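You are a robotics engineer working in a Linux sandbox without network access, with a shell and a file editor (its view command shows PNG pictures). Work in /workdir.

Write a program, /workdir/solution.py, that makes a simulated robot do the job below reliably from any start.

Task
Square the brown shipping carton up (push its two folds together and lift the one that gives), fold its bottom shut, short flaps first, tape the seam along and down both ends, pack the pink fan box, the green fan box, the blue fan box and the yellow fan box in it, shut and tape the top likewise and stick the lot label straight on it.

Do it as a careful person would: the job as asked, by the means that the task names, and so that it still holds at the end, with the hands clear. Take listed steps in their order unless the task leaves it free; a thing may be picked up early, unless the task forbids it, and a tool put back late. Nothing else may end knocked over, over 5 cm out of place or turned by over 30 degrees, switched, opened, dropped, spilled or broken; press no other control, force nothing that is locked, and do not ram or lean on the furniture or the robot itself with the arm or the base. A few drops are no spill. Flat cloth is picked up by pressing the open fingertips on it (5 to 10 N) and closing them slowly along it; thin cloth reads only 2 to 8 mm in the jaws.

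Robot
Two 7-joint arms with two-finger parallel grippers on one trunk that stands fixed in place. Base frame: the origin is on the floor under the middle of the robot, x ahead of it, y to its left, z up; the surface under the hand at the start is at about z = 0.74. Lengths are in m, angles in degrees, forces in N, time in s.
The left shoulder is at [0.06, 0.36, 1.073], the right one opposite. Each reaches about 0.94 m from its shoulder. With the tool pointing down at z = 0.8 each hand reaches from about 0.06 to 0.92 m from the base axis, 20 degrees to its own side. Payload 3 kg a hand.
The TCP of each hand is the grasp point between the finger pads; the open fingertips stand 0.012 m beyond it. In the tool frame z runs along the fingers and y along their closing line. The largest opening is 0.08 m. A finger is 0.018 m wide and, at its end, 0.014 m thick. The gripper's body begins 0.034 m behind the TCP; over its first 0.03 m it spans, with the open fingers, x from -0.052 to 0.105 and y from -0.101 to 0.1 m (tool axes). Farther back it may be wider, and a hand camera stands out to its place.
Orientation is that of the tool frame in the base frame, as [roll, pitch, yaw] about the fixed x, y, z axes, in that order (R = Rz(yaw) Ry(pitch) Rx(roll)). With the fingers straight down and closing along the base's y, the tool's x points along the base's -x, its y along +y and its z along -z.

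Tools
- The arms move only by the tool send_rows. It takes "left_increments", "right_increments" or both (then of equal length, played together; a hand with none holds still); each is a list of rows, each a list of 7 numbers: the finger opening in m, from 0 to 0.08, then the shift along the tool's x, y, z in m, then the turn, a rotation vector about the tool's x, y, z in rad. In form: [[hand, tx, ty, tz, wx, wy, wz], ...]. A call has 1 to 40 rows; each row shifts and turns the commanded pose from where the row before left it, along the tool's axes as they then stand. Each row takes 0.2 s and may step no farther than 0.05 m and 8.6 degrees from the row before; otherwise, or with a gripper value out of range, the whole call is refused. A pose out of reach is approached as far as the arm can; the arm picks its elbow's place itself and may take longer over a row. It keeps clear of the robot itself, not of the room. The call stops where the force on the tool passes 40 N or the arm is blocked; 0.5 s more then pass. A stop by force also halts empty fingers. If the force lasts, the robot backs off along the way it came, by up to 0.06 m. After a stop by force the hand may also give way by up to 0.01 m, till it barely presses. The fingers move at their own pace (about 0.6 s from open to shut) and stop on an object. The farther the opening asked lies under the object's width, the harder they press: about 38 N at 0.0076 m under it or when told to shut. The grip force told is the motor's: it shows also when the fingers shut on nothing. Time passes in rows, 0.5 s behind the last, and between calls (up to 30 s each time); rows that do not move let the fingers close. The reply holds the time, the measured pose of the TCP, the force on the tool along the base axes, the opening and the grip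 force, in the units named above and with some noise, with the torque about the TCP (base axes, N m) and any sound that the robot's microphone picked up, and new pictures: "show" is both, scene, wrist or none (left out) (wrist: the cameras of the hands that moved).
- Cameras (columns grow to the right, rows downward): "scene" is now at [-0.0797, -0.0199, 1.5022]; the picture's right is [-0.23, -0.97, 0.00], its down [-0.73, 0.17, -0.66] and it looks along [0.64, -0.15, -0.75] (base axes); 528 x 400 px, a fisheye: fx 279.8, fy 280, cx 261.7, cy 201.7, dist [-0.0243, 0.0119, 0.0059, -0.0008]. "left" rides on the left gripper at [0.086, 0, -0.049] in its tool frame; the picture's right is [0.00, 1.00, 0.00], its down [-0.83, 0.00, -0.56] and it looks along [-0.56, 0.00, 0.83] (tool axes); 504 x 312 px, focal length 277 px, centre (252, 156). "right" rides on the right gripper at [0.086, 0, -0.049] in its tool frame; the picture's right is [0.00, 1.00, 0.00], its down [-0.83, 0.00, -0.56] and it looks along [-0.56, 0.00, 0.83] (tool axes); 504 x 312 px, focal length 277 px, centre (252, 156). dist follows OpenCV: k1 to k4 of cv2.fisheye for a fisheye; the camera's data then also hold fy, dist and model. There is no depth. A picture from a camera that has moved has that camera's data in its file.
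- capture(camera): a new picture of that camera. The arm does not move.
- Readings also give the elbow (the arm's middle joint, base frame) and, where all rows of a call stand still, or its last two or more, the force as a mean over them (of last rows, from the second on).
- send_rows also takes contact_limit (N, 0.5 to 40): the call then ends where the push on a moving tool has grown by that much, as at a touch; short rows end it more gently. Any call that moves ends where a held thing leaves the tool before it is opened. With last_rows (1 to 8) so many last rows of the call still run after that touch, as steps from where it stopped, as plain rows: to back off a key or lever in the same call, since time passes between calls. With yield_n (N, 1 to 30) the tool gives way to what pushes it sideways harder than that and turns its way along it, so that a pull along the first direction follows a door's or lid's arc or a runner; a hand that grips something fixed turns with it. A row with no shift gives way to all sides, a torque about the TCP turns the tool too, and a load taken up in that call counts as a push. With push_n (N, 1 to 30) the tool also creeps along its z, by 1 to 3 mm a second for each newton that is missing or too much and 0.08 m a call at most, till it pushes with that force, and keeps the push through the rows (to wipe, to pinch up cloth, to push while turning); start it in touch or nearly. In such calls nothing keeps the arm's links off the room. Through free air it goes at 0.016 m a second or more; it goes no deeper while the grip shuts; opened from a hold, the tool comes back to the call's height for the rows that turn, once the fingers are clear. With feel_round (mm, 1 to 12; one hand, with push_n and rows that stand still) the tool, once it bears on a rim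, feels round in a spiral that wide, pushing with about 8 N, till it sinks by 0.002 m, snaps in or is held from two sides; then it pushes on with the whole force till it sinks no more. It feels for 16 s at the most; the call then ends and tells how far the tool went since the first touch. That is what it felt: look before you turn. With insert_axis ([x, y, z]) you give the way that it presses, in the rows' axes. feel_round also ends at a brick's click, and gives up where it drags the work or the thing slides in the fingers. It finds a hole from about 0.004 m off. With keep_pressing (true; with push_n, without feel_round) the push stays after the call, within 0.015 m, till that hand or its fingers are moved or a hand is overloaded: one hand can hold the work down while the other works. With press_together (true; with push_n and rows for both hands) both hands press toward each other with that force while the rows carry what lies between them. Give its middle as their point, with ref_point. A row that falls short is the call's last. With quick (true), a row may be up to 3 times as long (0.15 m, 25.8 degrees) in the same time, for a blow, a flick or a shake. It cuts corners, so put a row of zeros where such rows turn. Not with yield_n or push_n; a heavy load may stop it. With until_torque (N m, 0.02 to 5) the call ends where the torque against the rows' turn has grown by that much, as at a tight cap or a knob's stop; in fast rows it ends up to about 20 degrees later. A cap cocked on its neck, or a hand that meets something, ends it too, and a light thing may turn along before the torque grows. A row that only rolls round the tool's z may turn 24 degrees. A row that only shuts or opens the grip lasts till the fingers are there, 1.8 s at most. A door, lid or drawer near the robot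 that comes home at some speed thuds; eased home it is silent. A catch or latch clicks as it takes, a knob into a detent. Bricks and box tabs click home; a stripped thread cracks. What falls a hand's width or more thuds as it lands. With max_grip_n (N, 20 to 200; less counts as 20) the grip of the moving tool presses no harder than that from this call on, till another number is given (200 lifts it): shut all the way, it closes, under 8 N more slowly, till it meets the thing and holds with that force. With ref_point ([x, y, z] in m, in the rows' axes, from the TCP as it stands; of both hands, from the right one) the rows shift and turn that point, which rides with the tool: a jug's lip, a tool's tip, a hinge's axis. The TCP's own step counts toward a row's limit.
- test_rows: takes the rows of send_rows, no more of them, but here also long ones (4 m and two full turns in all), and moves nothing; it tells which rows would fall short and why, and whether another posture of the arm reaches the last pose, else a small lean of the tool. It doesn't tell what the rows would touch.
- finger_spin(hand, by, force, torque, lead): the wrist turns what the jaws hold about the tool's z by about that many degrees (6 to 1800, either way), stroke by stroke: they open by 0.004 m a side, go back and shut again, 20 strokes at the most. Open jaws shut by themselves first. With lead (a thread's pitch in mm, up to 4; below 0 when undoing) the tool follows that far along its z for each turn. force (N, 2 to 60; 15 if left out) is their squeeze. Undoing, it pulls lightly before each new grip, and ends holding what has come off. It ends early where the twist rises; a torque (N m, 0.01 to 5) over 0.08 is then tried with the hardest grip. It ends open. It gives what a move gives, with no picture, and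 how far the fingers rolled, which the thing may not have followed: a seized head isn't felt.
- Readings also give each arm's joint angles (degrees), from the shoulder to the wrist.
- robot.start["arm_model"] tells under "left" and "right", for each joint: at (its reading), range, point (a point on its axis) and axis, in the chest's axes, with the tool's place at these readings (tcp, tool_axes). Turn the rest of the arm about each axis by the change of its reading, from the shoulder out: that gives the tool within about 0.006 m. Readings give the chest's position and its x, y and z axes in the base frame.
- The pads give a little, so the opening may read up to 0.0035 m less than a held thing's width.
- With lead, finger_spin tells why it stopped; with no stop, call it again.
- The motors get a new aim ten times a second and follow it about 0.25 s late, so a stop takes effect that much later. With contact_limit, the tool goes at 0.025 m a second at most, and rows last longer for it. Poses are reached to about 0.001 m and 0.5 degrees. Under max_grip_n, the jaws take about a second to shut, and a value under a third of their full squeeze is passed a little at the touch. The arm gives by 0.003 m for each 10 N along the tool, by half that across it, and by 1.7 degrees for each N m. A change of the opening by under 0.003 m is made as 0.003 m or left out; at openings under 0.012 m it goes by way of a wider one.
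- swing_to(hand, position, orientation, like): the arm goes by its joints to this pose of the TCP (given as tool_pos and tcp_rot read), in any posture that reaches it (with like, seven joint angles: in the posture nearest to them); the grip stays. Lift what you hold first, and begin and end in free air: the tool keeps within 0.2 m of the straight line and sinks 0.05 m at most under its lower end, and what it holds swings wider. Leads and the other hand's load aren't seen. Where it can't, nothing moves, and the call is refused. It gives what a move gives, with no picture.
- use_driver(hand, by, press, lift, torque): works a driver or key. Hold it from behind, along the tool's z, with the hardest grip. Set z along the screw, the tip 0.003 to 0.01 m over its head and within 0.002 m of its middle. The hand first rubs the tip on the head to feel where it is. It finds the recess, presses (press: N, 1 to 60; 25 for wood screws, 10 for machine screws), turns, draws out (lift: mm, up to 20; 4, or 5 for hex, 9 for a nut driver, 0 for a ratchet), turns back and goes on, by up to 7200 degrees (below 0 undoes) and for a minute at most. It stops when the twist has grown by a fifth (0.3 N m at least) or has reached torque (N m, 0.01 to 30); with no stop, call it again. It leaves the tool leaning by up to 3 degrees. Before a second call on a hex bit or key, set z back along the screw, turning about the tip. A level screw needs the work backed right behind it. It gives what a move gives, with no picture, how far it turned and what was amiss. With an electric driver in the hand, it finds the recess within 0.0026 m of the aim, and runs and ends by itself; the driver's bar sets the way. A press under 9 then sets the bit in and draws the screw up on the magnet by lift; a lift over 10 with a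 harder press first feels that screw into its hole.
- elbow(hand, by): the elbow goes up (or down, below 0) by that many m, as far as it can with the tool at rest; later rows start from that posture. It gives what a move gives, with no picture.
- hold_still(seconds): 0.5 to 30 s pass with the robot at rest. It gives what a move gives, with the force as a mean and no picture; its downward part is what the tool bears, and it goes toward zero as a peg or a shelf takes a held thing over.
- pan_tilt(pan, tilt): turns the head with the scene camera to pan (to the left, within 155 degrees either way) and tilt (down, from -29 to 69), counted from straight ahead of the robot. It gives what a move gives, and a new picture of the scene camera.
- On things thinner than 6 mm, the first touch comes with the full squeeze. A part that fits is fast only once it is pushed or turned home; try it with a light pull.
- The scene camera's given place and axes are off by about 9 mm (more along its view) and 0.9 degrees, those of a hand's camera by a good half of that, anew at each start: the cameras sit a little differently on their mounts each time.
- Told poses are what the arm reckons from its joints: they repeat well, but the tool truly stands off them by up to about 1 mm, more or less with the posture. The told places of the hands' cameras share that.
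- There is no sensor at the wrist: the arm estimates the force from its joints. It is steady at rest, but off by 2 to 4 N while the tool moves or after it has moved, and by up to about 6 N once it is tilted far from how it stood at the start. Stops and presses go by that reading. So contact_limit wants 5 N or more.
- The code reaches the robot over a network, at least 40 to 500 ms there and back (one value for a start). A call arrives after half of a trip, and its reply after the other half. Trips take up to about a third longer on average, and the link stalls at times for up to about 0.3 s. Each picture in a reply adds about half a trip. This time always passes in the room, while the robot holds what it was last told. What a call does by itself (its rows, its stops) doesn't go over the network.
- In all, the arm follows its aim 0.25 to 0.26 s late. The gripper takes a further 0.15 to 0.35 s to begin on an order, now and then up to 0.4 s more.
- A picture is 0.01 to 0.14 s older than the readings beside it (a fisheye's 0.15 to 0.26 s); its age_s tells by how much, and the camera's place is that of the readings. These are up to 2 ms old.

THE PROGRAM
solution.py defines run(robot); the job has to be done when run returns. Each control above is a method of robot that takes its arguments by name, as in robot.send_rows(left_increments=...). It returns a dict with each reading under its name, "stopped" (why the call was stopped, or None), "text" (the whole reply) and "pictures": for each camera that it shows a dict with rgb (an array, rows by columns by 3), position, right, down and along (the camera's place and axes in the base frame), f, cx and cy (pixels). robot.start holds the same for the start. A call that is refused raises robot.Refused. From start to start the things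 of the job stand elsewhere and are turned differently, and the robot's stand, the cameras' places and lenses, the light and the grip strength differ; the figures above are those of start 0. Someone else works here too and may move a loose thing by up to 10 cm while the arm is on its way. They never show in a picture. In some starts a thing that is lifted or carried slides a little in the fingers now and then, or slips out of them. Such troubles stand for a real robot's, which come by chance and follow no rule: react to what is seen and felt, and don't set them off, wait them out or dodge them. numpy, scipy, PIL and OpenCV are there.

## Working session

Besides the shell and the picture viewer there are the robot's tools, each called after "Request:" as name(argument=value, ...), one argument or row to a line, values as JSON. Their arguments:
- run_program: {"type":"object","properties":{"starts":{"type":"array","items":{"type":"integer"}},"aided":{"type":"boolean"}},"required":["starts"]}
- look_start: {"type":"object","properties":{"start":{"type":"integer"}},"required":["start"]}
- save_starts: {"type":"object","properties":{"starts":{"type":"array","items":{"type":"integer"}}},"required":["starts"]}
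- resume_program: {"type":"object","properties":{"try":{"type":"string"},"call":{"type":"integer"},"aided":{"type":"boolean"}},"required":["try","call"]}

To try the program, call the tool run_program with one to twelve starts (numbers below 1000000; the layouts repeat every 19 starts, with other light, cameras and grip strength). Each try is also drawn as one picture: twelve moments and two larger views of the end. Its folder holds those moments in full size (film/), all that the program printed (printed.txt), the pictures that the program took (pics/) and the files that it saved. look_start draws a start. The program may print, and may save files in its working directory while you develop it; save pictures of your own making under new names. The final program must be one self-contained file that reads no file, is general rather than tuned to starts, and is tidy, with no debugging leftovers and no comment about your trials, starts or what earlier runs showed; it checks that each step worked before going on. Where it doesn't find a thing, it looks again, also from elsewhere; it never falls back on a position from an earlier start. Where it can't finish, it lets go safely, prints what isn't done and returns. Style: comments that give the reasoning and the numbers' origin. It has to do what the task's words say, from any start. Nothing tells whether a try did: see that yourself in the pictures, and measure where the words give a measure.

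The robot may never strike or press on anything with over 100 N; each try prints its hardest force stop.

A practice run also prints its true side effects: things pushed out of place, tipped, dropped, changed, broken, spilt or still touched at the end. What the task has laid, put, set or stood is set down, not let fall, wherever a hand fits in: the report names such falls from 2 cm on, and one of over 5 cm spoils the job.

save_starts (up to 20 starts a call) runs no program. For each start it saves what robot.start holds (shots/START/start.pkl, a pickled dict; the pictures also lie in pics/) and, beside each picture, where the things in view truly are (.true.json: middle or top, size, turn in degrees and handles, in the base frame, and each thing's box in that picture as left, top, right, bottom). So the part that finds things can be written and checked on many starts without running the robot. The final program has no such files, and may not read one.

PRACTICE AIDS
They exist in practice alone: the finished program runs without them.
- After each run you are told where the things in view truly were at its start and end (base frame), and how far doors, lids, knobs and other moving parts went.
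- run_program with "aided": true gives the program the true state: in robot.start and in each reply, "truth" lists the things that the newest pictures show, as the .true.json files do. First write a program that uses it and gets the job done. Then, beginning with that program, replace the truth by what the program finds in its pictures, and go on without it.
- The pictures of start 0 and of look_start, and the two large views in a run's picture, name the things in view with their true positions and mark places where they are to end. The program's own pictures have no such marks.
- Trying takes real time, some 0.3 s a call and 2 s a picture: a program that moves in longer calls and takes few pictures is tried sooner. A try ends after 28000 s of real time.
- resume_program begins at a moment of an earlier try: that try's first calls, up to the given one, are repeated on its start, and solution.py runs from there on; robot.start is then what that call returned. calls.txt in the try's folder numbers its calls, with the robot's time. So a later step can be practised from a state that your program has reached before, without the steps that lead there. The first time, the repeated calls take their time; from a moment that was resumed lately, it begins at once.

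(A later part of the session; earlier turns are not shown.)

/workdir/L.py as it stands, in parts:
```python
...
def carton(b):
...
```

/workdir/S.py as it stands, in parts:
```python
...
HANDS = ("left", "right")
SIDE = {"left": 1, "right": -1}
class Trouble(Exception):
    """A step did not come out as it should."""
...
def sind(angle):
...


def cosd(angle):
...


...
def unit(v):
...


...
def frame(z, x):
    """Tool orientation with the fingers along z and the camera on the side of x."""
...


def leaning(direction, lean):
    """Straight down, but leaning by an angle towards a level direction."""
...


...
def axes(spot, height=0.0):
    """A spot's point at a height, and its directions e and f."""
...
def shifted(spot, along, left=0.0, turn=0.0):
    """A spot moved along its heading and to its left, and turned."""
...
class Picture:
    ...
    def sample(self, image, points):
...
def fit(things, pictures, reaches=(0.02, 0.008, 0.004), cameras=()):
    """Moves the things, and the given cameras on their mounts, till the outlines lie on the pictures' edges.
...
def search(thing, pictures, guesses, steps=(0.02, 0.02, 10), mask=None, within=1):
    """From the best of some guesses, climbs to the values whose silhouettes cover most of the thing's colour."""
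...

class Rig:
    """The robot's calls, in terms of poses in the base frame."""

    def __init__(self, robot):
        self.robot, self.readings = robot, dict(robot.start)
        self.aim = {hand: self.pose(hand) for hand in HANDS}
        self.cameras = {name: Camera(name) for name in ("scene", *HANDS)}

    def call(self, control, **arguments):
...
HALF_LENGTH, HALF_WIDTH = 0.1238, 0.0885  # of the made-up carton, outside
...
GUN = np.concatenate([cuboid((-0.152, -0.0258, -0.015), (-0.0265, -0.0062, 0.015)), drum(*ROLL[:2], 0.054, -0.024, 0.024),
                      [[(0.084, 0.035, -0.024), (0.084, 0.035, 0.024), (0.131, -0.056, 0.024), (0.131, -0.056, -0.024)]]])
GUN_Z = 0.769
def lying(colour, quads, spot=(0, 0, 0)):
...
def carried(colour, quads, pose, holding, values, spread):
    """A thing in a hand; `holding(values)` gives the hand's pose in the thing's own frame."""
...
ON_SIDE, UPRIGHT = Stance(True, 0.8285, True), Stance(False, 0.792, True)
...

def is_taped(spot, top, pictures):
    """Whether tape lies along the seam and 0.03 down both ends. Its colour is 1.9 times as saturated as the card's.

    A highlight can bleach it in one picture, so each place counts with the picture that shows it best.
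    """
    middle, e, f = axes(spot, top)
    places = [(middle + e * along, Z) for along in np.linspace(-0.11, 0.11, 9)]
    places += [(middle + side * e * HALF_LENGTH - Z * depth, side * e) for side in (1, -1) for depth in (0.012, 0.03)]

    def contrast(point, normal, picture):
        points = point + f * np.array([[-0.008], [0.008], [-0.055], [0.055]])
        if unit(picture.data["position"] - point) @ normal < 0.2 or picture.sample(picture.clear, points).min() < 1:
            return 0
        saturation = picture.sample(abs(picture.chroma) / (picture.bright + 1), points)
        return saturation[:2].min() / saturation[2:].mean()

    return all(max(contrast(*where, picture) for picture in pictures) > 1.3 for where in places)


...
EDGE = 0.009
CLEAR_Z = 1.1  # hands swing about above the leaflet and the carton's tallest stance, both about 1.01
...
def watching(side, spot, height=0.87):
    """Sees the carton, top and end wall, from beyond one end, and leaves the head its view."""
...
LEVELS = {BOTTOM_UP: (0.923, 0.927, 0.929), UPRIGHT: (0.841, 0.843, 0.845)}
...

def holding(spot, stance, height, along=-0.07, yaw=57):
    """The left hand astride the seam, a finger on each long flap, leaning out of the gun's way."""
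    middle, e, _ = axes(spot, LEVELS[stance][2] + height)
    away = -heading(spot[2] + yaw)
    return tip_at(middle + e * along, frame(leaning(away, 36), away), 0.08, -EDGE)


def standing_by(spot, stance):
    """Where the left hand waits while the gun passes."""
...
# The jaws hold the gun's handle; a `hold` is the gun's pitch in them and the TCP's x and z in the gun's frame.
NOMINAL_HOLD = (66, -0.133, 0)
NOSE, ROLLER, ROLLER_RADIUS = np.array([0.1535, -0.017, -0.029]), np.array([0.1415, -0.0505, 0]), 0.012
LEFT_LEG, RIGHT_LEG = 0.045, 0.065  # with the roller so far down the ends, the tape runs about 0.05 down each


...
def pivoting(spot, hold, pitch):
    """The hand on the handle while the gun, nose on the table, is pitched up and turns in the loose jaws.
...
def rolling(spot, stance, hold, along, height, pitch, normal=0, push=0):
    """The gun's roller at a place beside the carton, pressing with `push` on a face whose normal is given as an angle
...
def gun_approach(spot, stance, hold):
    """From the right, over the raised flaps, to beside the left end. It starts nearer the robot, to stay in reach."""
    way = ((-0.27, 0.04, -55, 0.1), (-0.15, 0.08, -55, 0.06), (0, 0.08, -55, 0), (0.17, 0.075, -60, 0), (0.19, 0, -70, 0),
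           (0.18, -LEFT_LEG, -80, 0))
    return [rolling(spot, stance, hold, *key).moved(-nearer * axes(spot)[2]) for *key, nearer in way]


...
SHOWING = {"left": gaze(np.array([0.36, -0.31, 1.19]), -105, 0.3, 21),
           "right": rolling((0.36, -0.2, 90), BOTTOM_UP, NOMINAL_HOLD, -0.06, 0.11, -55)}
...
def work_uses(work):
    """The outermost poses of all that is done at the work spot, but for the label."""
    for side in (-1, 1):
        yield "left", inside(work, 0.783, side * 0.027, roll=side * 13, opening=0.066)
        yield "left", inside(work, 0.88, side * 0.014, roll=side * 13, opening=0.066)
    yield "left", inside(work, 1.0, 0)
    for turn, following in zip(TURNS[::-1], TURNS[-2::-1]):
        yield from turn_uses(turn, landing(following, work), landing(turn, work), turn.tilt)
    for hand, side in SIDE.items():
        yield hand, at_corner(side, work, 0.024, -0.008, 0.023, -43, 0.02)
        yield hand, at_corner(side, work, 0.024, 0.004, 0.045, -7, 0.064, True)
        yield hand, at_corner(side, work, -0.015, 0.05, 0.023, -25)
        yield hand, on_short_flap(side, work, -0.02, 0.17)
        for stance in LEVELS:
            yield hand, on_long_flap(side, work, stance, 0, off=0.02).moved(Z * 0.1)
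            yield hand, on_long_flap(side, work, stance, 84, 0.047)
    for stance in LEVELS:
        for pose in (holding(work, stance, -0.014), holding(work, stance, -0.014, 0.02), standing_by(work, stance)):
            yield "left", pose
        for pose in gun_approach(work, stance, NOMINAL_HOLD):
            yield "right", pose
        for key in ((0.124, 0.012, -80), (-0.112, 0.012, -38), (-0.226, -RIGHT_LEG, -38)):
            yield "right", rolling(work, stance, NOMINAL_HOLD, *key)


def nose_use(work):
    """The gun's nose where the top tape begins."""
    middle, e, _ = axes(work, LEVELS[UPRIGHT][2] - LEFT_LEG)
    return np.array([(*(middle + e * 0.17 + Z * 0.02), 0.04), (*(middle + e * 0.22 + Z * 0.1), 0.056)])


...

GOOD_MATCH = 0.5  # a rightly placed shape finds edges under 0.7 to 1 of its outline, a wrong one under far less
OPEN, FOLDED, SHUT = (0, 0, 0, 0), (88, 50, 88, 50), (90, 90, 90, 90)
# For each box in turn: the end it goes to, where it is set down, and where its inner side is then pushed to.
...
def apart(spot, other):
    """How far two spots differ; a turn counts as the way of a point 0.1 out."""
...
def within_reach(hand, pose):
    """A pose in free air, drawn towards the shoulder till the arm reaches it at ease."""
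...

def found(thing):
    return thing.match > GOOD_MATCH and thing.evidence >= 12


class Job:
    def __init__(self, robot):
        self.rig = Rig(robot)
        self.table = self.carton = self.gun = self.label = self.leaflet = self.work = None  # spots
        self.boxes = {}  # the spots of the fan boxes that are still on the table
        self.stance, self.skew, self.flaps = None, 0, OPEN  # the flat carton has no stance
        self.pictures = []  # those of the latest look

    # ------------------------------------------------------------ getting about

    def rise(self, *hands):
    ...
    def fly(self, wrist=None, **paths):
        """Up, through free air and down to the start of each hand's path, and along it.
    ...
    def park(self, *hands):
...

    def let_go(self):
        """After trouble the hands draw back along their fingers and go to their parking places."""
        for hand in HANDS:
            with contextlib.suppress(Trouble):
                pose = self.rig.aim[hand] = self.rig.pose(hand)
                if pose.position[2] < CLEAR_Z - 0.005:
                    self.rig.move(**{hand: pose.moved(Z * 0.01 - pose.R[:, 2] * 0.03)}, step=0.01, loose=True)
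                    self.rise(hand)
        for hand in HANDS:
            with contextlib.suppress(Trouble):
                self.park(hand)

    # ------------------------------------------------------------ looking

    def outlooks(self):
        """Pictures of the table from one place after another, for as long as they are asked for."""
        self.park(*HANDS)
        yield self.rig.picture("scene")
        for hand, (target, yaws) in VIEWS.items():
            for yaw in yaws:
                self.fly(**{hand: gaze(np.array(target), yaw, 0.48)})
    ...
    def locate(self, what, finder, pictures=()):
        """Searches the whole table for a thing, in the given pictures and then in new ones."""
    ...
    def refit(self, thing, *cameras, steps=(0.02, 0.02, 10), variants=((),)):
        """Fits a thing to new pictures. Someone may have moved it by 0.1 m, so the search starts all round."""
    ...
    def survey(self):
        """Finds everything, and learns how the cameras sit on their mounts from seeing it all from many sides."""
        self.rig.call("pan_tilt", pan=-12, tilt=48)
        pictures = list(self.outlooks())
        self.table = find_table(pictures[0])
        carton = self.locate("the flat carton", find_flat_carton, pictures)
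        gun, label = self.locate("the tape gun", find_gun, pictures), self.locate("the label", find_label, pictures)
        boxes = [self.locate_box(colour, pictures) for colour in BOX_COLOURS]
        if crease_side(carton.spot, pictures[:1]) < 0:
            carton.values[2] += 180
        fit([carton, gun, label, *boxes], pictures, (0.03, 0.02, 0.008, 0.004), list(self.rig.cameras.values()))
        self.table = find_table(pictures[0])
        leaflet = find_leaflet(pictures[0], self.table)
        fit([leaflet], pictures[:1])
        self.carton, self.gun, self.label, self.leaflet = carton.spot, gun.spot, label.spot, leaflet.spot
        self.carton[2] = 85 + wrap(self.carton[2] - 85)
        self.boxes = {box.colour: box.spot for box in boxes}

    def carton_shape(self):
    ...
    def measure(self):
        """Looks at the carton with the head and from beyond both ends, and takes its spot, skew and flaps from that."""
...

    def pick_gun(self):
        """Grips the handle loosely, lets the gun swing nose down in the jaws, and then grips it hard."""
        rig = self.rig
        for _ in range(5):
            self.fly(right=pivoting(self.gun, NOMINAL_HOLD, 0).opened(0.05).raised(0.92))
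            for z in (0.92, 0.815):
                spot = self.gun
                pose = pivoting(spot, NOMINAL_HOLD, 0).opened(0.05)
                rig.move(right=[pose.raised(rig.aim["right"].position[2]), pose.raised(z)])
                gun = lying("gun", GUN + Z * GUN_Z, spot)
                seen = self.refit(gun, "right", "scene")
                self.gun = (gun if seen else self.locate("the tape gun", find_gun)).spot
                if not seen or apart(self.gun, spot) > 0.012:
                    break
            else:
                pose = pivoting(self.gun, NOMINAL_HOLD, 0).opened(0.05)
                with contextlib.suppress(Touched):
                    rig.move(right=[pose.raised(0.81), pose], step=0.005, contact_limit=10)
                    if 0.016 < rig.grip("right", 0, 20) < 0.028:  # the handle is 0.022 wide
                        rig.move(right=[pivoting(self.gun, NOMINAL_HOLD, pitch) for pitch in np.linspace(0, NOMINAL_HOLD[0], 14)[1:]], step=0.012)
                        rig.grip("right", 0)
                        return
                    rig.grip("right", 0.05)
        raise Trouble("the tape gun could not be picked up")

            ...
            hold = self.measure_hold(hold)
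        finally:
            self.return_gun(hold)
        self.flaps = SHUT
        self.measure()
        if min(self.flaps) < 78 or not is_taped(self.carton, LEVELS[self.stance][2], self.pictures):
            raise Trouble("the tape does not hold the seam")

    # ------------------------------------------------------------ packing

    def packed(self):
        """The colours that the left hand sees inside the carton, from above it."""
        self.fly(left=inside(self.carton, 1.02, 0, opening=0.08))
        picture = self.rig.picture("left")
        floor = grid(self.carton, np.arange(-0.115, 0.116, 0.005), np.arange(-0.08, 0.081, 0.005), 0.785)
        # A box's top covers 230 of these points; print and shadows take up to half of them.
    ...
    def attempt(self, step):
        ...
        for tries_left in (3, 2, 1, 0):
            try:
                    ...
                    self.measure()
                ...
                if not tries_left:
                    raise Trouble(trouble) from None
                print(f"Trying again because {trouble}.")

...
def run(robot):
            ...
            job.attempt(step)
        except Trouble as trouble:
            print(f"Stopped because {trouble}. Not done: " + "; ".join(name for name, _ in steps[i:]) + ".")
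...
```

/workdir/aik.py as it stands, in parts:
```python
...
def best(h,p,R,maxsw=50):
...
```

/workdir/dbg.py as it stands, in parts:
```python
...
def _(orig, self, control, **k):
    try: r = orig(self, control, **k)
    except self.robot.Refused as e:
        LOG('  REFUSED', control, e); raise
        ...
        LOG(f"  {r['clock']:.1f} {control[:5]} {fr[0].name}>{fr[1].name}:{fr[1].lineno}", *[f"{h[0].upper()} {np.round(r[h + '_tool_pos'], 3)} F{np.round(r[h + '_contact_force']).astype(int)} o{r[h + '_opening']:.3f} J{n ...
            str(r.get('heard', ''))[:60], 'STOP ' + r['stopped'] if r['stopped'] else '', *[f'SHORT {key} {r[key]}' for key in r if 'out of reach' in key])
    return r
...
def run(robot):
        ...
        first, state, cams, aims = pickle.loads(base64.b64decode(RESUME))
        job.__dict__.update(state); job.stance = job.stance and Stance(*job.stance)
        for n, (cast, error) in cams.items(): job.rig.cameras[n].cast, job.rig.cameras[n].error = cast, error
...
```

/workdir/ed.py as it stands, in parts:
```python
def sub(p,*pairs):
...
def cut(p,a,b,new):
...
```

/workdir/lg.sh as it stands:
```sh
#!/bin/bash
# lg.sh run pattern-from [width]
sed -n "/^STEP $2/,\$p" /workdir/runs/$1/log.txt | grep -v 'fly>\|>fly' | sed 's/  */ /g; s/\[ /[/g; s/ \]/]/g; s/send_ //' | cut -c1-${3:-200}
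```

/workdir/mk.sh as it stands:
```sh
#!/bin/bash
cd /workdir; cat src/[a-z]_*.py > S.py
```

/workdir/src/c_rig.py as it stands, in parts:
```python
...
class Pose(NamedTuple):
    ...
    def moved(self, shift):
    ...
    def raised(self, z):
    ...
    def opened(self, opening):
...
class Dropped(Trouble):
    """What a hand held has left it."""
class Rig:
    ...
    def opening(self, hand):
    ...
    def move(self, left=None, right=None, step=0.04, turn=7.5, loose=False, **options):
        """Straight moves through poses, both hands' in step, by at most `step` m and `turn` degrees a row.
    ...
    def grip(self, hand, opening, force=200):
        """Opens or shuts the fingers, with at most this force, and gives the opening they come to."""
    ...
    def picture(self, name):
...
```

```bash
cd /workdir; cat ed.py; cat > p1.py <<'E'
from ed import *
sub('e_poses','''def holding(spot, stance, height, along=-0.07, yaw=57):''','''def holding(spot, stance, height, along=-0.075, yaw=60):''',
 'frame(leaning(away, 36), away), 0.08, -EDGE)','frame(leaning(away, 40), away), 0.08, -EDGE)',
 'NOMINAL_HOLD = (66, -0.133, 0)','NOMINAL_HOLD = (85, -0.12, 0)  # the handle\'s tail then just swings past the palm',
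 '''LEFT_LEG, RIGHT_LEG = 0.045, 0.065  # with the roller so far down the ends, the tape runs about 0.05 down each
''','''AT_WALL, LEG = HALF_LENGTH + ROLLER_RADIUS, 0.047  # with the roller so far down an end, the tape runs 0.06 down it
# The tape sticks under 4 N, but the handle pries the jaws open at 0.032 N m per N of grip. Going up an end, the gun's
# weight helps, the more the farther it leans over the carton; beyond STEEP its side plate would meet the edge.
# Going down one, its weight takes 0.68 N m of that, so it pushes nearly end on, which still needs a FIRM grip.
STEEP, LEVEL, FIRM = -71, -8, 33
''',
 '''    way = ((-0.27, 0.04, -55, 0.1), (-0.15, 0.08, -55, 0.06), (0, 0.08, -55, 0), (0.17, 0.075, -60, 0), (0.19, 0, -70, 0),
           (0.18, -LEFT_LEG, -80, 0))
    return [rolling(spot, stance, hold, *key).moved(-nearer * axes(spot)[2]) for *key, nearer in way]
''','''    way = ((-0.27, 0.04, -55, 0.1), (-0.15, 0.08, -55, 0.06), (0, 0.08, -55, 0), (0.17, 0.075, -60, 0), (0.18, 0, STEEP, 0),
           (0.17, -LEG, STEEP, 0))
    return [rolling(spot, stance, hold, *key).moved(-nearer * axes(spot)[2]) for *key, nearer in way]


def gun_turning(spot, stance, hold):
    """The gun hangs beyond the right end and turns half round, the way that the wrist's last joint allows."""
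    return [rolling(shifted(spot, -0.2, 0, turn), stance, hold, 0, 0.06, -85) for turn in (0, 90, 180)]


def up_the_end(spot, stance, hold):
    """The roller's way up the end at the spot's head and on to the seam. The card's edge is soft, so it cuts the corner."""
    gun, radius = partial(rolling, spot, stance, hold), ROLLER_RADIUS
    corner = [gun(HALF_LENGTH - 0.008 * sind(a) + radius * cosd(a), radius * sind(a) - 0.006 * cosd(a), STEEP, a, 8 - a / 40)
              for a in range(0, 91, 10)]
    return [gun(0.17, -LEG, STEEP), *[gun(AT_WALL, -LEG, STEEP, 0, 8)] * 3, *corner, gun(0.085, radius, STEEP, 90, 5.8)]
''')
sub('f_plan','''        for pose in gun_approach(work, stance, NOMINAL_HOLD):
            yield "right", pose
        for key in ((0.124, 0.012, -80), (-0.112, 0.012, -38), (-0.226, -RIGHT_LEG, -38)):
            yield "right", rolling(work, stance, NOMINAL_HOLD, *key)
''','''        for pose in gun_approach(work, stance, NOMINAL_HOLD) + gun_turning(work, stance, NOMINAL_HOLD):
            yield "right", pose
        for key in ((0.124, 0.012, STEEP), (-0.112, 0.012, LEVEL), (-0.2, -0.03, LEVEL)):
            yield "right", rolling(work, stance, NOMINAL_HOLD, *key)
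''','LEVELS[UPRIGHT][2] - LEFT_LEG','LEVELS[UPRIGHT][2] - LEG')
cut('d_things','def is_taped(',None,'''def bare_parts(spot, top, pictures):
    """Which of the seam and the ends lack tape. Its colour is 1.9 times as saturated as the card's.

    A highlight can bleach it in one picture, so each place counts with the picture that shows it best.
    """
    middle, e, f = axes(spot, top)
    places = [("seam", middle + e * along, Z) for along in np.linspace(-0.11, 0.11, 12)]
    places += [(f"{hand} end", middle + side * e * HALF_LENGTH - Z * depth, side * e)
               for hand, side in SIDE.items() for depth in (0.013, 0.032, 0.051)]

    def taped(point, normal, picture):
        points = point + f * np.array([[-0.008], [0.008], [-0.055], [0.055]])
        if unit(picture.data["position"] - point) @ normal < 0.2 or picture.sample(picture.clear, points).min() < 1:
            return False
        saturation = picture.sample(abs(picture.chroma) / (picture.bright + 1), points)
        return saturation[:2].min() > 1.3 * saturation[2:].mean()

    return {part for part, *where in places if not any(taped(*where, picture) for picture in pictures)}
''')
cut('g_job','    def pick_gun(self):','    # ------------------------------------------------------------ packing','''    def sight_gun(self):
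        """Brings the open fingers over the gun's handle, looking on the way down, and tells if the gun has stayed put."""
        rig = self.rig
        self.fly(right=pivoting(self.gun, NOMINAL_HOLD, 0).opened(0.05).raised(0.92))
        for z in (0.92, 0.815):
            spot = self.gun
            pose = pivoting(spot, NOMINAL_HOLD, 0).opened(0.05)
            rig.move(right=[pose.raised(rig.aim["right"].position[2]), pose.raised(z)])
            gun = lying("gun", GUN + Z * GUN_Z, spot)
            seen = self.refit(gun, "right", "scene")
            self.gun = (gun if seen else self.locate("the tape gun", find_gun)).spot
            if not seen or apart(self.gun, spot) > 0.012:
                return False
        return True

    def pick_gun(self):
        """Grips the handle loosely, lets the gun swing nose down in the jaws, and then grips it hard."""
        rig = self.rig
        self.park("right")
        for _ in range(5):
            if not self.sight_gun():
                continue
            if not self.gun_out and apart(self.gun, self.gun_home) > 0.025:  # someone has given it a new place
                self.gun_home = self.gun
            pose = pivoting(self.gun, NOMINAL_HOLD, 0).opened(0.05)
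            with contextlib.suppress(Touched, Dropped):
                rig.move(right=[pose.raised(0.81), pose], step=0.005, contact_limit=10)
                if 0.016 < rig.grip("right", 0, 20) < 0.028:  # the handle is 0.022 wide
                    self.gun_out = True
                    rig.move(right=[pivoting(self.gun, NOMINAL_HOLD, pitch) for pitch in np.linspace(0, NOMINAL_HOLD[0], 16)[1:]], step=0.012)
                    if rig.grip("right", 0) > 0.016:
                        self.hold, self.put_back = NOMINAL_HOLD, self.return_gun
                        return
            rig.grip("right", 0.05)
        raise Trouble("the tape gun could not be picked up")

    def measure_hold(self):
        """The gun may have slid in the jaws, so the left camera sees how it sits."""
        rig = self.rig
        rig.move(right=gun_approach(self.carton, self.stance, self.hold)[0], step=0.025)
        self.fly(left=watching(1, self.carton))
        before = dict(rig.aim)
        rig.move(**SHOWING, step=0.03)
        gun, pictures = carried("gun", GUN, rig.pose("right"), gun_holding, self.hold, (6, 0.006, 0.004)), [rig.picture("left")]
        rig.move(**before, step=0.03)
        search(gun, pictures, [(self.hold[0] + turn, *self.hold[1:]) for turn in range(-20, 21, 5)], (3, 0.006, 0))
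        fit([gun], pictures, (0.008, 0.005, 0.003))
        if not found(gun, 0.3):  # the tape and the roller are left out of its shape, and hide part of it from here
            raise Trouble("the tape gun does not sit in the hand as it should")
        self.hold = gun.values

    def return_gun(self):
        """Stands the gun on its nose at its place and lets it swing down flat in the loose jaws."""
        rig, hold = self.rig, self.hold
        if rig.opening("right") < 0.016:
            raise Dropped("the tape gun has slipped out")
        upright = pivoting(self.gun_home, hold, hold[0])
        rig.move(right=[upright.moved(Z * 0.1), upright.moved(Z * 0.02)], step=0.03)
        rig.move(right=upright.moved(Z * 0.002), step=0.004)
        rig.grip("right", 0, 20)
        rig.move(right=[pivoting(self.gun_home, hold, pitch) for pitch in np.linspace(hold[0], 0, 16)[1:]], step=0.012, loose=True)
        rig.grip("right", 0.05)
        self.gun, self.gun_out, self.put_back = self.gun_home, False, None
        self.rise("right")

    def hold_carton(self, along):
        self.rig.move(left=holding(self.carton, self.stance, 0.02, along), step=0.02)
        self.rig.move(left=holding(self.carton, self.stance, -0.016, along), step=0.004)

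    def tape_from_left(self, down_the_right):
        """Up the left end and along the seam, and maybe down the right end; the left hand holds the flaps and the carton."""
        rig, held = self.rig, (self.carton, self.stance, self.hold)
        gun, holder = partial(rolling, *held), partial(holding, self.carton, self.stance)
        rig.move(right=gun_approach(*held), step=0.03)
        rig.move(left=holder(0.06, yaw=50), step=0.02)
        rig.move(left=[holder(-0.008, yaw=50), holder(-0.014)], step=0.005, turn=3)
        rig.move(right=up_the_end(*held), step=0.004)
        rig.move(left=[holder(0.02), standing_by(self.carton, self.stance)], step=0.02)
        # The gun lies back on the way, so that the roller can get round the second corner.
        way = np.linspace((0.085, STEEP), (-0.114, LEVEL if down_the_right else -55), 10)[1:]
        rig.move(right=[gun(along, ROLLER_RADIUS, pitch, 90, 5.8) for along, pitch in way], step=0.008)
        if down_the_right:
            self.hold_carton(0.02)
            rig.move(right=[gun(*key, LEVEL) for key in ((-0.13, 0.004), (-0.145, 0.002), (-0.142, -0.008))], step=0.003)
            rig.move(right=[gun(-AT_WALL, -depth, LEVEL, 180, 14) for depth in (0.008, 0.008, LEG, LEG)], step=0.003)
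            rig.move(right=gun(-0.2, -0.03, LEVEL), step=0.008)  # the tape tears on the blade
            rig.move(right=gun(-0.24, 0.05, -30), left=holder(0.03, 0.02), step=0.02)
        else:
            rig.move(right=gun(-0.17, 0.08, -55), step=0.008)

    def tape_from_right(self):
        """A second strip, up the right end and lapped over the first."""
        rig, turning = self.rig, gun_turning(self.carton, self.stance, self.hold)
        turned = (shifted(self.carton, 0, 0, 180), self.stance, self.hold)
        rig.move(right=[*turning, rolling(*turned, 0.18, 0, STEEP)], step=0.02)
        self.hold_carton(0.06)
        rig.move(right=up_the_end(*turned), step=0.004)
        rig.move(left=[holding(self.carton, self.stance, 0.03, 0.06), standing_by(self.carton, self.stance)], step=0.02)
        rig.move(right=rolling(*turned, 0.085, 0.1, STEEP), step=0.008)
        rig.move(right=turning[::-1], step=0.02)

    def bare_parts(self):
        return bare_parts(self.carton, LEVELS[self.stance][2], self.pictures)

    def tape(self):
        """One strip does it if the grip is firm. Begun again, it tapes only from the end that still needs it."""
        rig, bare = self.rig, self.bare_parts()
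        if not bare and not self.gun_out:
            return
        self.pick_gun()
        firm = rig.readings["right_finger_force"] >= FIRM
        rig.move(right=rig.aim["right"].moved(Z * 0.06), step=0.015)
        self.measure_hold()
        # With its last joint near -175 the left wrist bulges away from the gun.
        self.fly(left=standing_by(self.carton, self.stance), wrist=-175)
        if bare - {"right end"}:
            self.tape_from_left(firm and "right end" in bare)
            self.flaps = SHUT
        if bare == {"right end"} or ("right end" in bare and not firm):
            self.tape_from_right()
        self.measure_hold()
        self.return_gun()
        self.measure()
        if bare := self.bare_parts():
            raise Trouble("tape is missing on the " + " and the ".join(sorted(bare)))

''')
sub('g_job','''GOOD_MATCH = 0.5  # a rightly placed shape finds edges under 0.7 to 1 of its outline, a wrong one under far less
''','','''def found(thing):
    return thing.match > GOOD_MATCH and thing.evidence >= 12
''','''def found(thing, share=0.5):
    """A rightly placed shape finds edges under 0.7 to 1 of its outline, a wrong one under far less."""
    return thing.match > share and thing.evidence >= 12
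''','''        self.pictures = []  # those of the latest look
''','''        self.pictures = []  # those of the latest look
        self.gun_home, self.gun_out, self.hold = None, False, NOMINAL_HOLD  # it is out from being lifted till it is back home
        self.put_back = None  # how to get rid of what a hand holds, should trouble come
''','''        self.boxes = {box.colour: box.spot for box in boxes}
''','''        self.boxes, self.gun_home = {box.colour: box.spot for box in boxes}, self.gun
''')
cut('g_job','    def let_go(self):','    # ------------------------------------------------------------ looking','''    def let_go(self):
        """After trouble the hands draw back along their fingers, put back what they hold and go to their parking places."""
        for hand in HANDS:
            with contextlib.suppress(Trouble):
                pose = self.rig.aim[hand] = self.rig.pose(hand).opened(self.rig.aim[hand].opening)
                if pose.position[2] < CLEAR_Z + 0.07:  # the gun hangs far under its hand
                    self.rig.move(**{hand: pose.moved(Z * 0.01 - pose.R[:, 2] * 0.03)}, step=0.01, loose=True)
                    self.rig.move(**{hand: within_reach(hand, self.rig.aim[hand].moved(Z * 0.1))}, step=0.02, loose=True)
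        put_back, self.put_back = self.put_back, None
        for action in (put_back, *[partial(self.park, hand) for hand in HANDS]):
            with contextlib.suppress(Trouble):
                action and action()

''')
E
python p1.py && ./dev.py 6 071_start1 5; grep -n "def call" -A4 src/c_rig.py | head; grep -n "Refused" src/*.py
```

```text
def sub(p,*pairs):
    p='/workdir/src/'+p+'.py'; s=open(p).read()
    for a,b in zip(pairs[::2],pairs[1::2]):
        assert s.count(a)>=1,(p,a); s=s.replace(a,b)
    open(p,'w').write(s)
def cut(p,a,b,new):
    p='/workdir/src/'+p+'.py'; s=open(p).read(); i=s.index(a); j=s.index(b,i) if b else len(s)
    open(p,'w').write(s[:i]+new+s[j:])
call ['157', '359.2', 's', 'send_rows'] 359.2
59:    def call(self, control, **arguments):
60-        reply = getattr(self.robot, control)(**arguments)
61-        self.readings.update(reply)
62-        return reply
63-
src/c_rig.py:120:            except self.robot.Refused:
src/g_job.py:688:            except (Trouble, self.rig.robot.Refused) as trouble:
```

```bash
cd /workdir; cat > p2.py <<'E'
from ed import *
sub('c_rig','''        reply = getattr(self.robot, control)(**arguments)
        self.readings''','''        try:
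            reply = getattr(self.robot, control)(**arguments)
        except self.robot.Refused as refusal:
            raise Refused(f"the robot refused a call ({refusal})") from None
        self.readings''','except self.robot.Refused:\n                return False','except Refused:\n                return False',
'''class Rig:''','''class Refused(Trouble):
    """The robot has not taken a call."""


class Rig:''')
sub('g_job','except (Trouble, self.rig.robot.Refused) as trouble','except Trouble as trouble','raise Trouble(trouble) from None','raise')
E
python p2.py; sed -i 's/except self.robot.Refused as e:/except Refused as e:/; s/job.__dict__.update(state); /job.__dict__.update(state); job.gun_home = job.gun if job.gun_home is None else job.gun_home; /; s/if k not in (.rig., .pictures.)/if k not in ("rig", "pictures", "put_back")/' dbg.py
sed -i "s/str(r.get('heard', ''))\[:60\]/str(r.get('heard', ''))[:60], ('G%.0f' % r[hs[0] + '_finger_force']) if hs and 'max_grip_n' in k else ''/" dbg.py; ./dev.py 6 071_start1 5; cat lq.sh
```

```text
call ['157', '359.2', 's', 'send_rows'] 359.2
#!/bin/bash
# lq.sh run step [width]: the log without joints and box fits
./lg.sh $1 $2 400 | sed 's/ J\[[^]]*\]//g; s/ | true/ |/; s/^ //; s/ (the readings.*//' | grep -v "^FIT \(pink\|green\|blue\|yellow\) \['p..._s'\]" | grep -v '^\(File\|~\|\^\|raise\|try\|self\.\|hold =\)' | sed -E 's/ [a-z_]+>/ /; s/\b(bbf|btf|fbf|ftf|lbf|ltf|rbf|rtf|rw|bw)=-?0\.[0-9] //g' | cut -c1-${3:-200}
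```

Request:
resume_program(
  try="071_start1",
  call=157,
  aided=true,
)

```text
start 1: the program ran to its end; ended at 903 s after 312 calls; force stops 0; side effects: none; picture: runs/077_start1/film.png
truly, at the start (base frame, m): brown shipping carton middle [0.462, -0.144, 0.742], turned -88.0 degrees; pink fan box middle [0.398, 0.064, 0.759], turned 102.0 degrees; brown shipping carton inside top [0.417, -0.145, 0.828], turned -88.0 degrees; green fan box middle [0.539, 0.058, 0.759], turned -1.0 degrees; blue fan box middle [0.525, 0.198, 0.759], turned 21.0 degrees; yellow fan box middle [0.72, 0.128, 0.759], turned -143.0 degrees; lot label middle [0.678, -0.048, 0.815], turned -76.0 degrees; brown shipping carton back top flap middle [0.561, -0.31, 0.752], turned to 0.0 degrees (shut 90.0, open 0.0); brown shipping carton front top flap middle [0.555, -0.141, 0.742], turned to 0.0 degrees (shut 90.0, open 0.0); brown shipping carton left top flap middle [0.55, -0.106, 0.749], turned to 0.0 degrees (shut 90.0, open 0.0); label feeder middle [0.703, -0.042, 0.777], turned -76.0 degrees; leaflet middle [0.894, -0.254, 0.873], turned -88.0 degrees; brown shipping carton back wall middle [0.467, -0.313, 0.752], turned to 178.0 degrees (shut 90.0, open 0.0); brown shipping carton left wall middle [0.461, -0.108, 0.749], turned to 2.0 degrees (shut 90.0, open 0.0); brown shipping carton back bottom flap middle [0.373, -0.316, 0.752], turned to 0.0 degrees (shut 90.0, open 0.0); brown shipping carton front bottom flap middle [0.368, -0.146, 0.742], turned to 0.0 degrees (shut 90.0, open 0.0)
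truly, at the end (base frame, m): brown shipping carton middle [0.366, -0.124, 0.876], turned -118.0 degrees; pink fan box middle [0.422, 0.29, 0.759], turned -180.0 degrees; brown shipping carton inside top [0.443, -0.164, 0.921], turned -118.0 degrees; green fan box middle [0.599, 0.322, 0.759], turned 0.0 degrees; blue fan box middle [0.525, 0.198, 0.759], turned 21.0 degrees; yellow fan box middle [0.72, 0.128, 0.759], turned -143.0 degrees; lot label middle [0.678, -0.048, 0.815], turned -76.0 degrees; brown shipping carton right wall middle [0.388, -0.27, 0.876], turned to 91.7 degrees (shut 90.0, open 0.0); brown shipping carton right bottom flap middle [0.407, -0.231, 0.922], turned to 91.4 degrees (shut 90.0, open 0.0)
truly, parts that move: brown shipping carton back top flap turns from 90 (shut) to 0 (open) degrees: 0 at the start, 0 to 2.6 on the way, 2.6 at the end; brown shipping carton front top flap turns from 90 (shut) to 0 (open) degrees: 0 at the start, 0 to 1.5 on the way, 1.5 at the end; brown shipping carton left top flap turns from 90 (shut) to 0 (open) degrees: 0 at the start, 0 to 0 on the way, -0 at the end; brown shipping carton back wall turns from 90 (shut) to 0 (open) degrees: 178 at the start, 88.3 to 178 on the way, 88.3 at the end; brown shipping carton left wall turns from 90 (shut) to 0 (open) degrees: 2 at the start, 2 to 91.7 on the way, 91.7 at the end; brown shipping carton back bottom flap turns from 90 (shut) to 0 (open) degrees: 0 at the start, 0 to 76.3 on the way, 49.2 at the end; brown shipping carton front bottom flap turns from 90 (shut) to 0 (open) degrees: 0 at the start, 0 to 63.1 on the way, 37.9 at the end; brown shipping carton right bottom flap turns from 90 (shut) to 0 (open) degrees: 92.3 at the start, 91.4 to 92.3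 on the way, 91.4 at the end
Trying again because a move ended early (left hand out of reach, approached as far as the arm can).
Trying again because the tape gun could not be picked up.
Trying again because the tape gun could not be picked up.
TROUBLE in 5 tape the bottom : the tape gun could not be picked up
```

```bash
cd /workdir; ./lq.sh 077_start1 5 190 | head -62
```

```text
STEP 5 tape the bottom 359.2 cpu 0 carton [0.4683 -0.162 74.3912] work [0.468 -0.16 75.]
368.5 sight_gun:1721 R [0.428 -0.614 0.92] F[0 0 2] o0.050 
FIT gun ['p000_r', 'p001_s'] [0.5439 -0.5805 7.0099] m0.91 n239 | [0.544, -0.579, 0.769] 7.0 0 
371.8 sight_gun:1721 R [0.426 -0.611 0.815] F[1 -1 2] o0.050 
FIT gun ['p002_r', 'p003_s'] [0.5435 -0.5811 6.823] m0.81 n95 | [0.544, -0.579, 0.769] 7.0 0 
375.1 pick_gun:1740 R [0.427 -0.612 0.769] F[2 0 2] o0.050 
377.9 pick_gun:1741 R [0.426 -0.611 0.769] F[2 0 1] o0.022 G16 
384.9 pick_gun:1743 R [0.574 -0.594 0.985] F[0 -1 0] o0.022 
386.7 pick_gun:1744 R [0.574 -0.594 0.984] F[-3 1 2] o0.022 G27 
388.3 tape:1825 R [0.574 -0.594 1.044] F[2 -1 -1] o0.022 
391.9 measure_hold:1753 R [0.267 -0.513 1.203] F[1 0 -3] o0.022 
397.1 measure_hold:1756 L [0.399 -0.169 1.348] F[0 1 -1] o0.080 R [0.36 -0.383 1.273] F[0 1 -1] o0.022 
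400.1 measure_hold:1758 L [0.518 0.02 1.146] F[-1 0 -2] o0.080 R [0.266 -0.514 1.202] F[1 2 -2] o0.022 
FIT gun ['p004_l'] [86.2516 -0.1226 0.0043] m0.58 n72 | [0.354, -0.299, 1.183] 93.0 91 TRUEHOLD 86.3 -0.1219 0.0039
411.7 tape_from_left:1787 R [0.503 -0.052 1.142] F[-1 0 -3] o0.022 
415.4 tape_from_left:1788 L [0.448 -0.233 1.003] F[-3 1 1] o0.080 
417.9 tape_from_left:1789 L [0.447 -0.234 0.969] F[-1 2 6] o0.080 SHORT left hand out of reach, approached as far as the arm can row 9 (row 9: joint 3, 7 at its end (1 is at the shoulder); s
LETGO <run_path>.Trouble: a move ended early (left hand out of reach, approached as far as the arm can) ['tape:1830', 'tape_from_left:1789', 'move:524']
419.3 let_go:1342 L [0.435 -0.219 0.999] F[0 0 0] o0.080 
420.9 let_go:1343 L [0.434 -0.22 1.08] F[-3 -1 -24] o0.080 SHORT left hand out of reach, approached as far as the arm can row 5 (row 5: the arm would meet the other arm; short by 0.011 m and
422.3 let_go:1342 R [0.503 -0.063 1.181] F[-1 0 -3] o0.022 
423.9 let_go:1343 R [0.502 -0.068 1.282] F[1 1 -2] o0.022 
427.5 return_gun:1771 R [0.556 -0.446 1.118] F[0 1 1] o0.000 thud STOP stopped in row 15 (right hand): the held thing left the tool; the commanded pose is now the measured one
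FIT card ['p005_s', 'p006_l', 'p007_r'] [0.4437 -0.1633 62.3383 -0.777 93.0379 39.2662 91.1297 51.265] m0.88 n695 | [0.366, -0.124, 0.876] -118.0 90 bbf=49.2 bw=88.3 fbf=37.9 ftf=1.5 lbf=90.
453.5 sight_gun:1721 R [0.426 -0.612 0.92] F[0 -1 0] o0.050 
FIT gun ['p008_r', 'p009_s'] [0.7006 -0.4929 -24.8987] m0.10 n20 | [0.59, -0.389, 0.789] -76.0 90 
FIT gun ['p010_s'] [0.7057 -0.491 -55.4566] m0.26 n36 | [0.59, -0.389, 0.789] -76.0 90 
FIT gun ['p011_l'] [0.5859 -0.3939 -87.8601] m0.75 n27 | [0.59, -0.389, 0.789] -76.0 90 
480.4 sight_gun:1721 R [0.565 -0.274 0.92] F[2 0 2] o0.050 
FIT gun ['p012_r', 'p013_s'] [0.6005 -0.389 -76.6766] m0.17 n36 | [0.59, -0.389, 0.789] -76.0 90 
FIT gun ['p014_s'] [0.656 -0.4693 117.5231] m0.40 n56 | [0.59, -0.389, 0.789] -76.0 90 
FIT gun ['p015_l'] [0.5854 -0.3954 -88.2743] m0.72 n26 | [0.59, -0.389, 0.789] -76.0 90 
507.3 sight_gun:1721 R [0.565 -0.276 0.92] F[3 1 2] o0.050 
FIT gun ['p016_r', 'p017_s'] [0.6028 -0.3889 -80.4436] m0.18 n41 | [0.59, -0.389, 0.789] -76.0 90 
FIT gun ['p018_s'] [0.7058 -0.4909 -55.4087] m0.26 n37 | [0.59, -0.389, 0.789] -76.0 90 
FIT gun ['p019_l'] [0.5857 -0.3922 -87.9663] m0.78 n29 | [0.59, -0.389, 0.789] -76.0 90 
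534.0 sight_gun:1721 R [0.565 -0.274 0.92] F[1 1 1] o0.050 
FIT gun ['p020_r', 'p021_s'] [0.6004 -0.3889 -76.7281] m0.17 n36 | [0.59, -0.389, 0.789] -76.0 90 
FIT gun ['p022_s'] [0.7061 -0.4921 -55.5106] m0.26 n36 | [0.59, -0.389, 0.789] -76.0 90 
FIT gun ['p023_l'] [0.5856 -0.3951 -88.0287] m0.75 n27 | [0.59, -0.389, 0.789] -76.0 90 
560.9 sight_gun:1721 R [0.565 -0.276 0.92] F[1 0 2] o0.050 
FIT gun ['p024_r', 'p025_s'] [0.6027 -0.3888 -80.4417] m0.19 n44 | [0.59, -0.389, 0.789] -76.0 90 
FIT gun ['p026_s'] [0.7068 -0.4946 -56.1773] m0.26 n37 | [0.59, -0.389, 0.789] -76.0 90 
FIT gun ['p027_l'] [0.586 -0.3927 -87.8821] m0.78 n29 | [0.59, -0.389, 0.789] -76.0 90 
LETGO <run_path>.Trouble: the tape gun could not be picked up ['tape:1823', 'pick_gun:1748']
579.2 let_go:1342 L [0.4 0.4 1.18] F[1 -2 -1] o0.080 
580.9 let_go:1343 L [0.4 0.4 1.281] F[1 0 0] o0.080 
582.2 let_go:1342 R [0.36 -0.58 1.2] F[0 1 1] o0.050 
583.9 let_go:1343 R [0.36 -0.58 1.299] F[0 0 1] o0.050 
FIT card ['p028_s', 'p029_l', 'p030_r'] [0.4439 -0.1627 62.3255 -2.4237 88.2533 39.1196 91.0542 50.8526] m0.84 n652 | [0.366, -0.124, 0.876] -118.0 90 bbf=49.2 btf=2.6 bw=88.3 fbf=37.9 ftf=1
608.1 sight_gun:1721 R [0.565 -0.275 0.92] F[0 -2 1] o0.050 
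FIT gun ['p031_r', 'p032_s'] [0.6002 -0.3889 -76.7133] m0.18 n36 | [0.59, -0.389, 0.789] -76.0 90 
FIT gun ['p033_s'] [0.6565 -0.47 117.5261] m0.40 n57 | [0.59, -0.389, 0.789] -76.0 90 
FIT gun ['p034_l'] [0.5857 -0.3946 -88.1212] m0.75 n27 | [0.59, -0.389, 0.789] -76.0 90 
637.0 sight_gun:1721 R [0.565 -0.276 0.92] F[0 -1 2] o0.050 
FIT gun ['p035_r', 'p036_s'] [0.6026 -0.3892 -80.3805] m0.17 n39 | [0.59, -0.389, 0.789] -76.0 90 
FIT gun ['p037_s'] [0.7059 -0.4931 -56.0041] m0.26 n35 | [0.59, -0.389, 0.789] -76.0 90 
FIT gun ['p038_l'] [0.5854 -0.3905 -88.1057] m0.70 n26 | [0.59, -0.389, 0.789] -76.0 90 
663.6 sight_gun:1721 R [0.565 -0.271 0.92] F[0 0 4] o0.050 
FIT gun ['p039_r', 'p040_s'] [0.6025 -0.3887 -80.3804] m0.17 n40 | [0.59, -0.389, 0.789] -76.0 90 
FIT gun ['p041_s'] [0.7061 -0.4945 -56.274] m0.27 n39 | [0.59, -0.389, 0.789] -76.0 90 
FIT gun ['p042_l'] [0.5855 -0.3965 -88.3512] m0.67 n24 | [0.59, -0.389, 0.789] -76.0 90 
```

View /workdir/runs/077_start1/film.png

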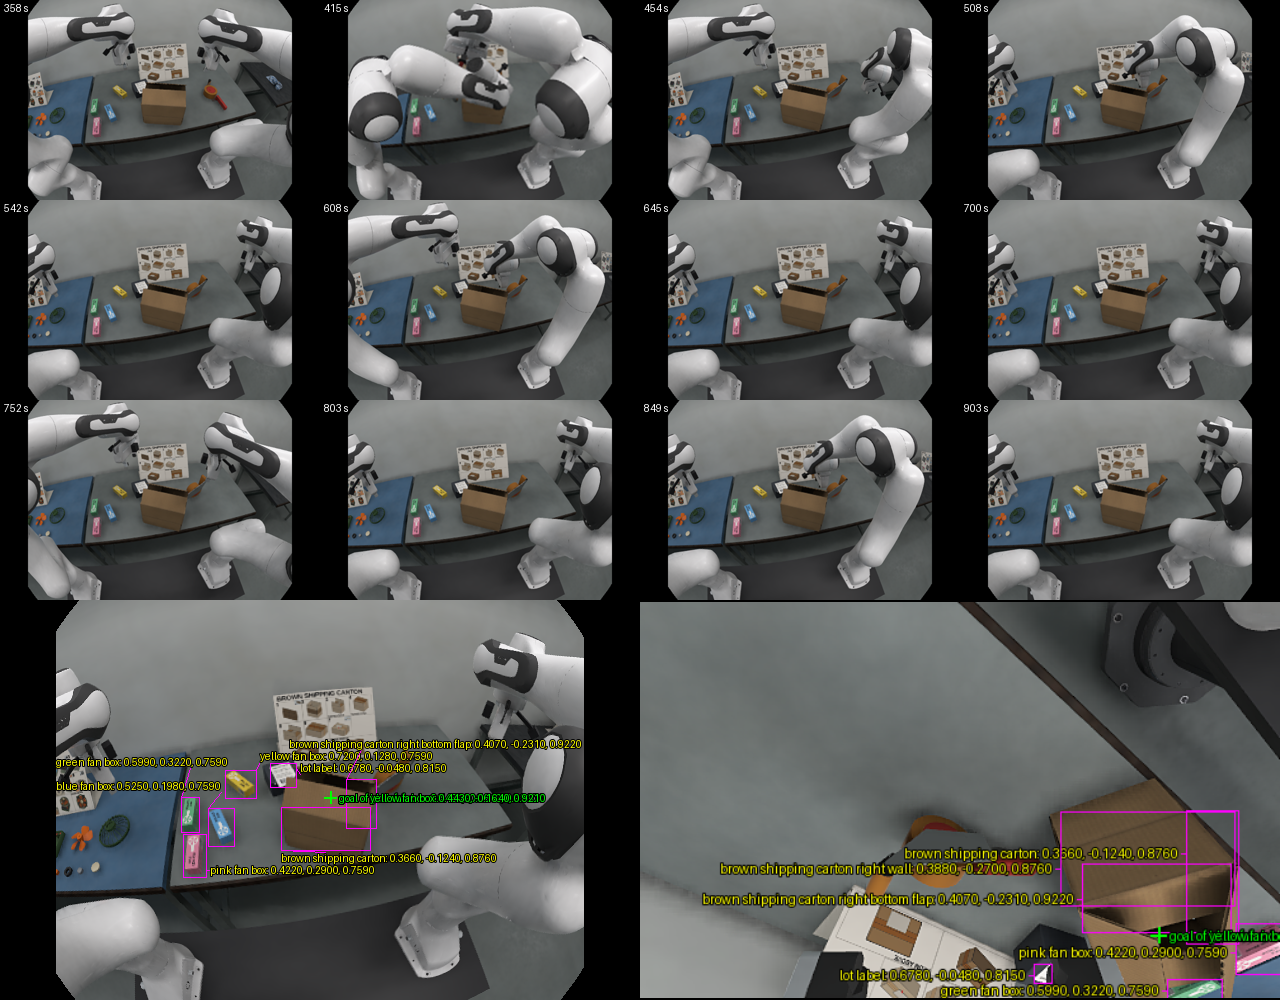

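```bash
cd /workdir; grep -h "swing\|tape_from_left" runs/077_start1/log.txt | sed -n 4,9p | cut -c1-330; echo; grep -h " L \[" runs/076_start1/log.txt | grep -v hold_ | head -5 | cut -c1-200;  grep -h "hold_" runs/076_start1/log.txt | sed -n '1p;6p' | cut -c1-220; for r in 071_start3 071_start4 071_start9 071_start0; do grep -h "run_tape.* L \[" runs/$r/log.txt | head -3 | cut -c1-130; done
```

```text
  403.9 swing tape>fly:1328 L [ 0.327 -0.07   1.1  ] F[ 0 -1 -1] o0.080 J[  53  -21    5  153    0    8 -176]   
  411.7 send_ tape>tape_from_left:1787 R [ 0.503 -0.052  1.142] F[-1  0 -3] o0.022 J[-43 -26  64 120  44  69  19]   
  415.4 send_ tape>tape_from_left:1788 L [ 0.448 -0.233  1.003] F[-3  1  1] o0.080 J[-104  -23  163  116   28    3 -200]   
  417.9 send_ tape>tape_from_left:1789 L [ 0.447 -0.234  0.969] F[-1  2  6] o0.080 J[-103  -27  164  114   39    1 -209]    SHORT left hand out of reach, approached as far as the arm can row 9 (row 9: joint 3, 7 at its end (1 is at the shoulder); short by 0.007 m and 1.0 degrees)
LETGO <run_path>.Trouble: a move ended early (left hand out of reach, approached as far as the arm can) ['tape:1830', 'tape_from_left:1789', 'move:524']
  433.4 swing park>fly:1328 L [0.4  0.4  1.14] F[ 0  0 -1] o0.080 J[ -6 -40   0 145   0  75 -56]   

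  395.3 swing exp>fly:1301 L [ 0.328 -0.072  1.1  ] F[ 0  1 -1] o0.080 J[  62  -20   -4  150   -9   14 -171]  
  397.7 send_ exp>fly:1302 L [ 0.328 -0.07   1.004] F[0 1 0] o0.080 J[  52   -8    3  155  -18   -2 -163]  
  405.7 send_ run>exp:2003 L [ 0.451 -0.228  1.004] F[ 0 -2  0] o0.080 J[  50   21    5  115  -10    9 -172]  
  409.7 send_ run>exp:2003 L [ 0.451 -0.228  0.943] F[ 2  0 21] o0.080 J[  64   28   -9  116  -14    0 -159]  
  438.2 send_ run>exp:2006 L [ 0.327 -0.069  1.004] F[ 1  1 -1] o0.080 J[  69   -8  -19  152  -44   -1 -142]  
  413.6 hold_ exp>P:1991 L [ 0.451 -0.228  0.943] F[ 1  0 22] o0.080 J[  64   28  -10  116  -14    0 -159] R [ 0.508 -0.037  1.155] F[ 0  0 -3] o0.022 J[-53 -30  73 112  39  75  25]  
  428.0 hold_ exp>P:1991 L [ 0.451 -0.228  0.943] F[ 0 -2 21] o0.080 J[  64   28  -10  116  -14    0 -158] R [ 0.493 -0.091  1.156] F[ 1  5 -2] o0.025 J[-46 -34  61 121  42  76  18]  
  463.7 swing run_tape>fly:1300 L [ 0.324 -0.119  1.1  ] F[0 3 0] o0.080 J[   6  -23   57  141   32   19 -191]  
  466.3 send_ run_tape>fly:1301 L [ 0.323 -0.118  1.005] F[1 2 0] o0.080 J[ -15  -10   81  147   18    0 -181]  
  474.8 send_ tape>run_tape:1741 L [ 0.458 -0.267  1.005] F[0 3 0] o0.080 J[ -91  -31  148  105   30   14 -193]  
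  418.7 swing run_tape>fly:1300 L [ 0.333 -0.122  1.1  ] F[ 1  4 -1] o0.080 J[   4  -22   59  140   31   18 -190]  
  421.4 send_ run_tape>fly:1301 L [ 0.333 -0.122  1.004] F[0 3 0] o0.080 J[ -23  -11   87  146   16    0 -178]  
  429.9 send_ tape>run_tape:1741 L [ 0.471 -0.267  1.004] F[-2  5 -2] o0.080 J[ -92  -32  148  104   30   15 -192]  
  416.6 swing run_tape>fly:1300 L [ 0.384 -0.122  1.1  ] F[0 2 0] o0.080 J[  -1  -14   58  136   21   16 -188]  
  419.4 send_ run_tape>fly:1301 L [ 0.384 -0.122  1.004] F[-1  0  1] o0.080 J[ -60   -6  118  142    4    0 -175]  
  429.0 send_ tape>run_tape:1741 L [ 0.521 -0.267  1.004] F[-2  1 -1] o0.080 J[-103  -35  155   96   27   17 -193]  
  376.6 swing run_tape>fly:1300 L [ 0.398 -0.099  1.1  ] F[-2 -1  0] o0.080 J[ -42   55  105  132  -78   47 -138]  
  379.1 send_ run_tape>fly:1301 L [ 0.398 -0.1    1.004] F[-2  0  2] o0.080 J[ -37   54   91  135  -92   39 -128]  
  387.4 send_ tape>run_tape:1741 L [ 0.51  -0.266  1.004] F[-2  1  1] o0.080 J[  -1   65   76   93  -86   45 -144]  
```

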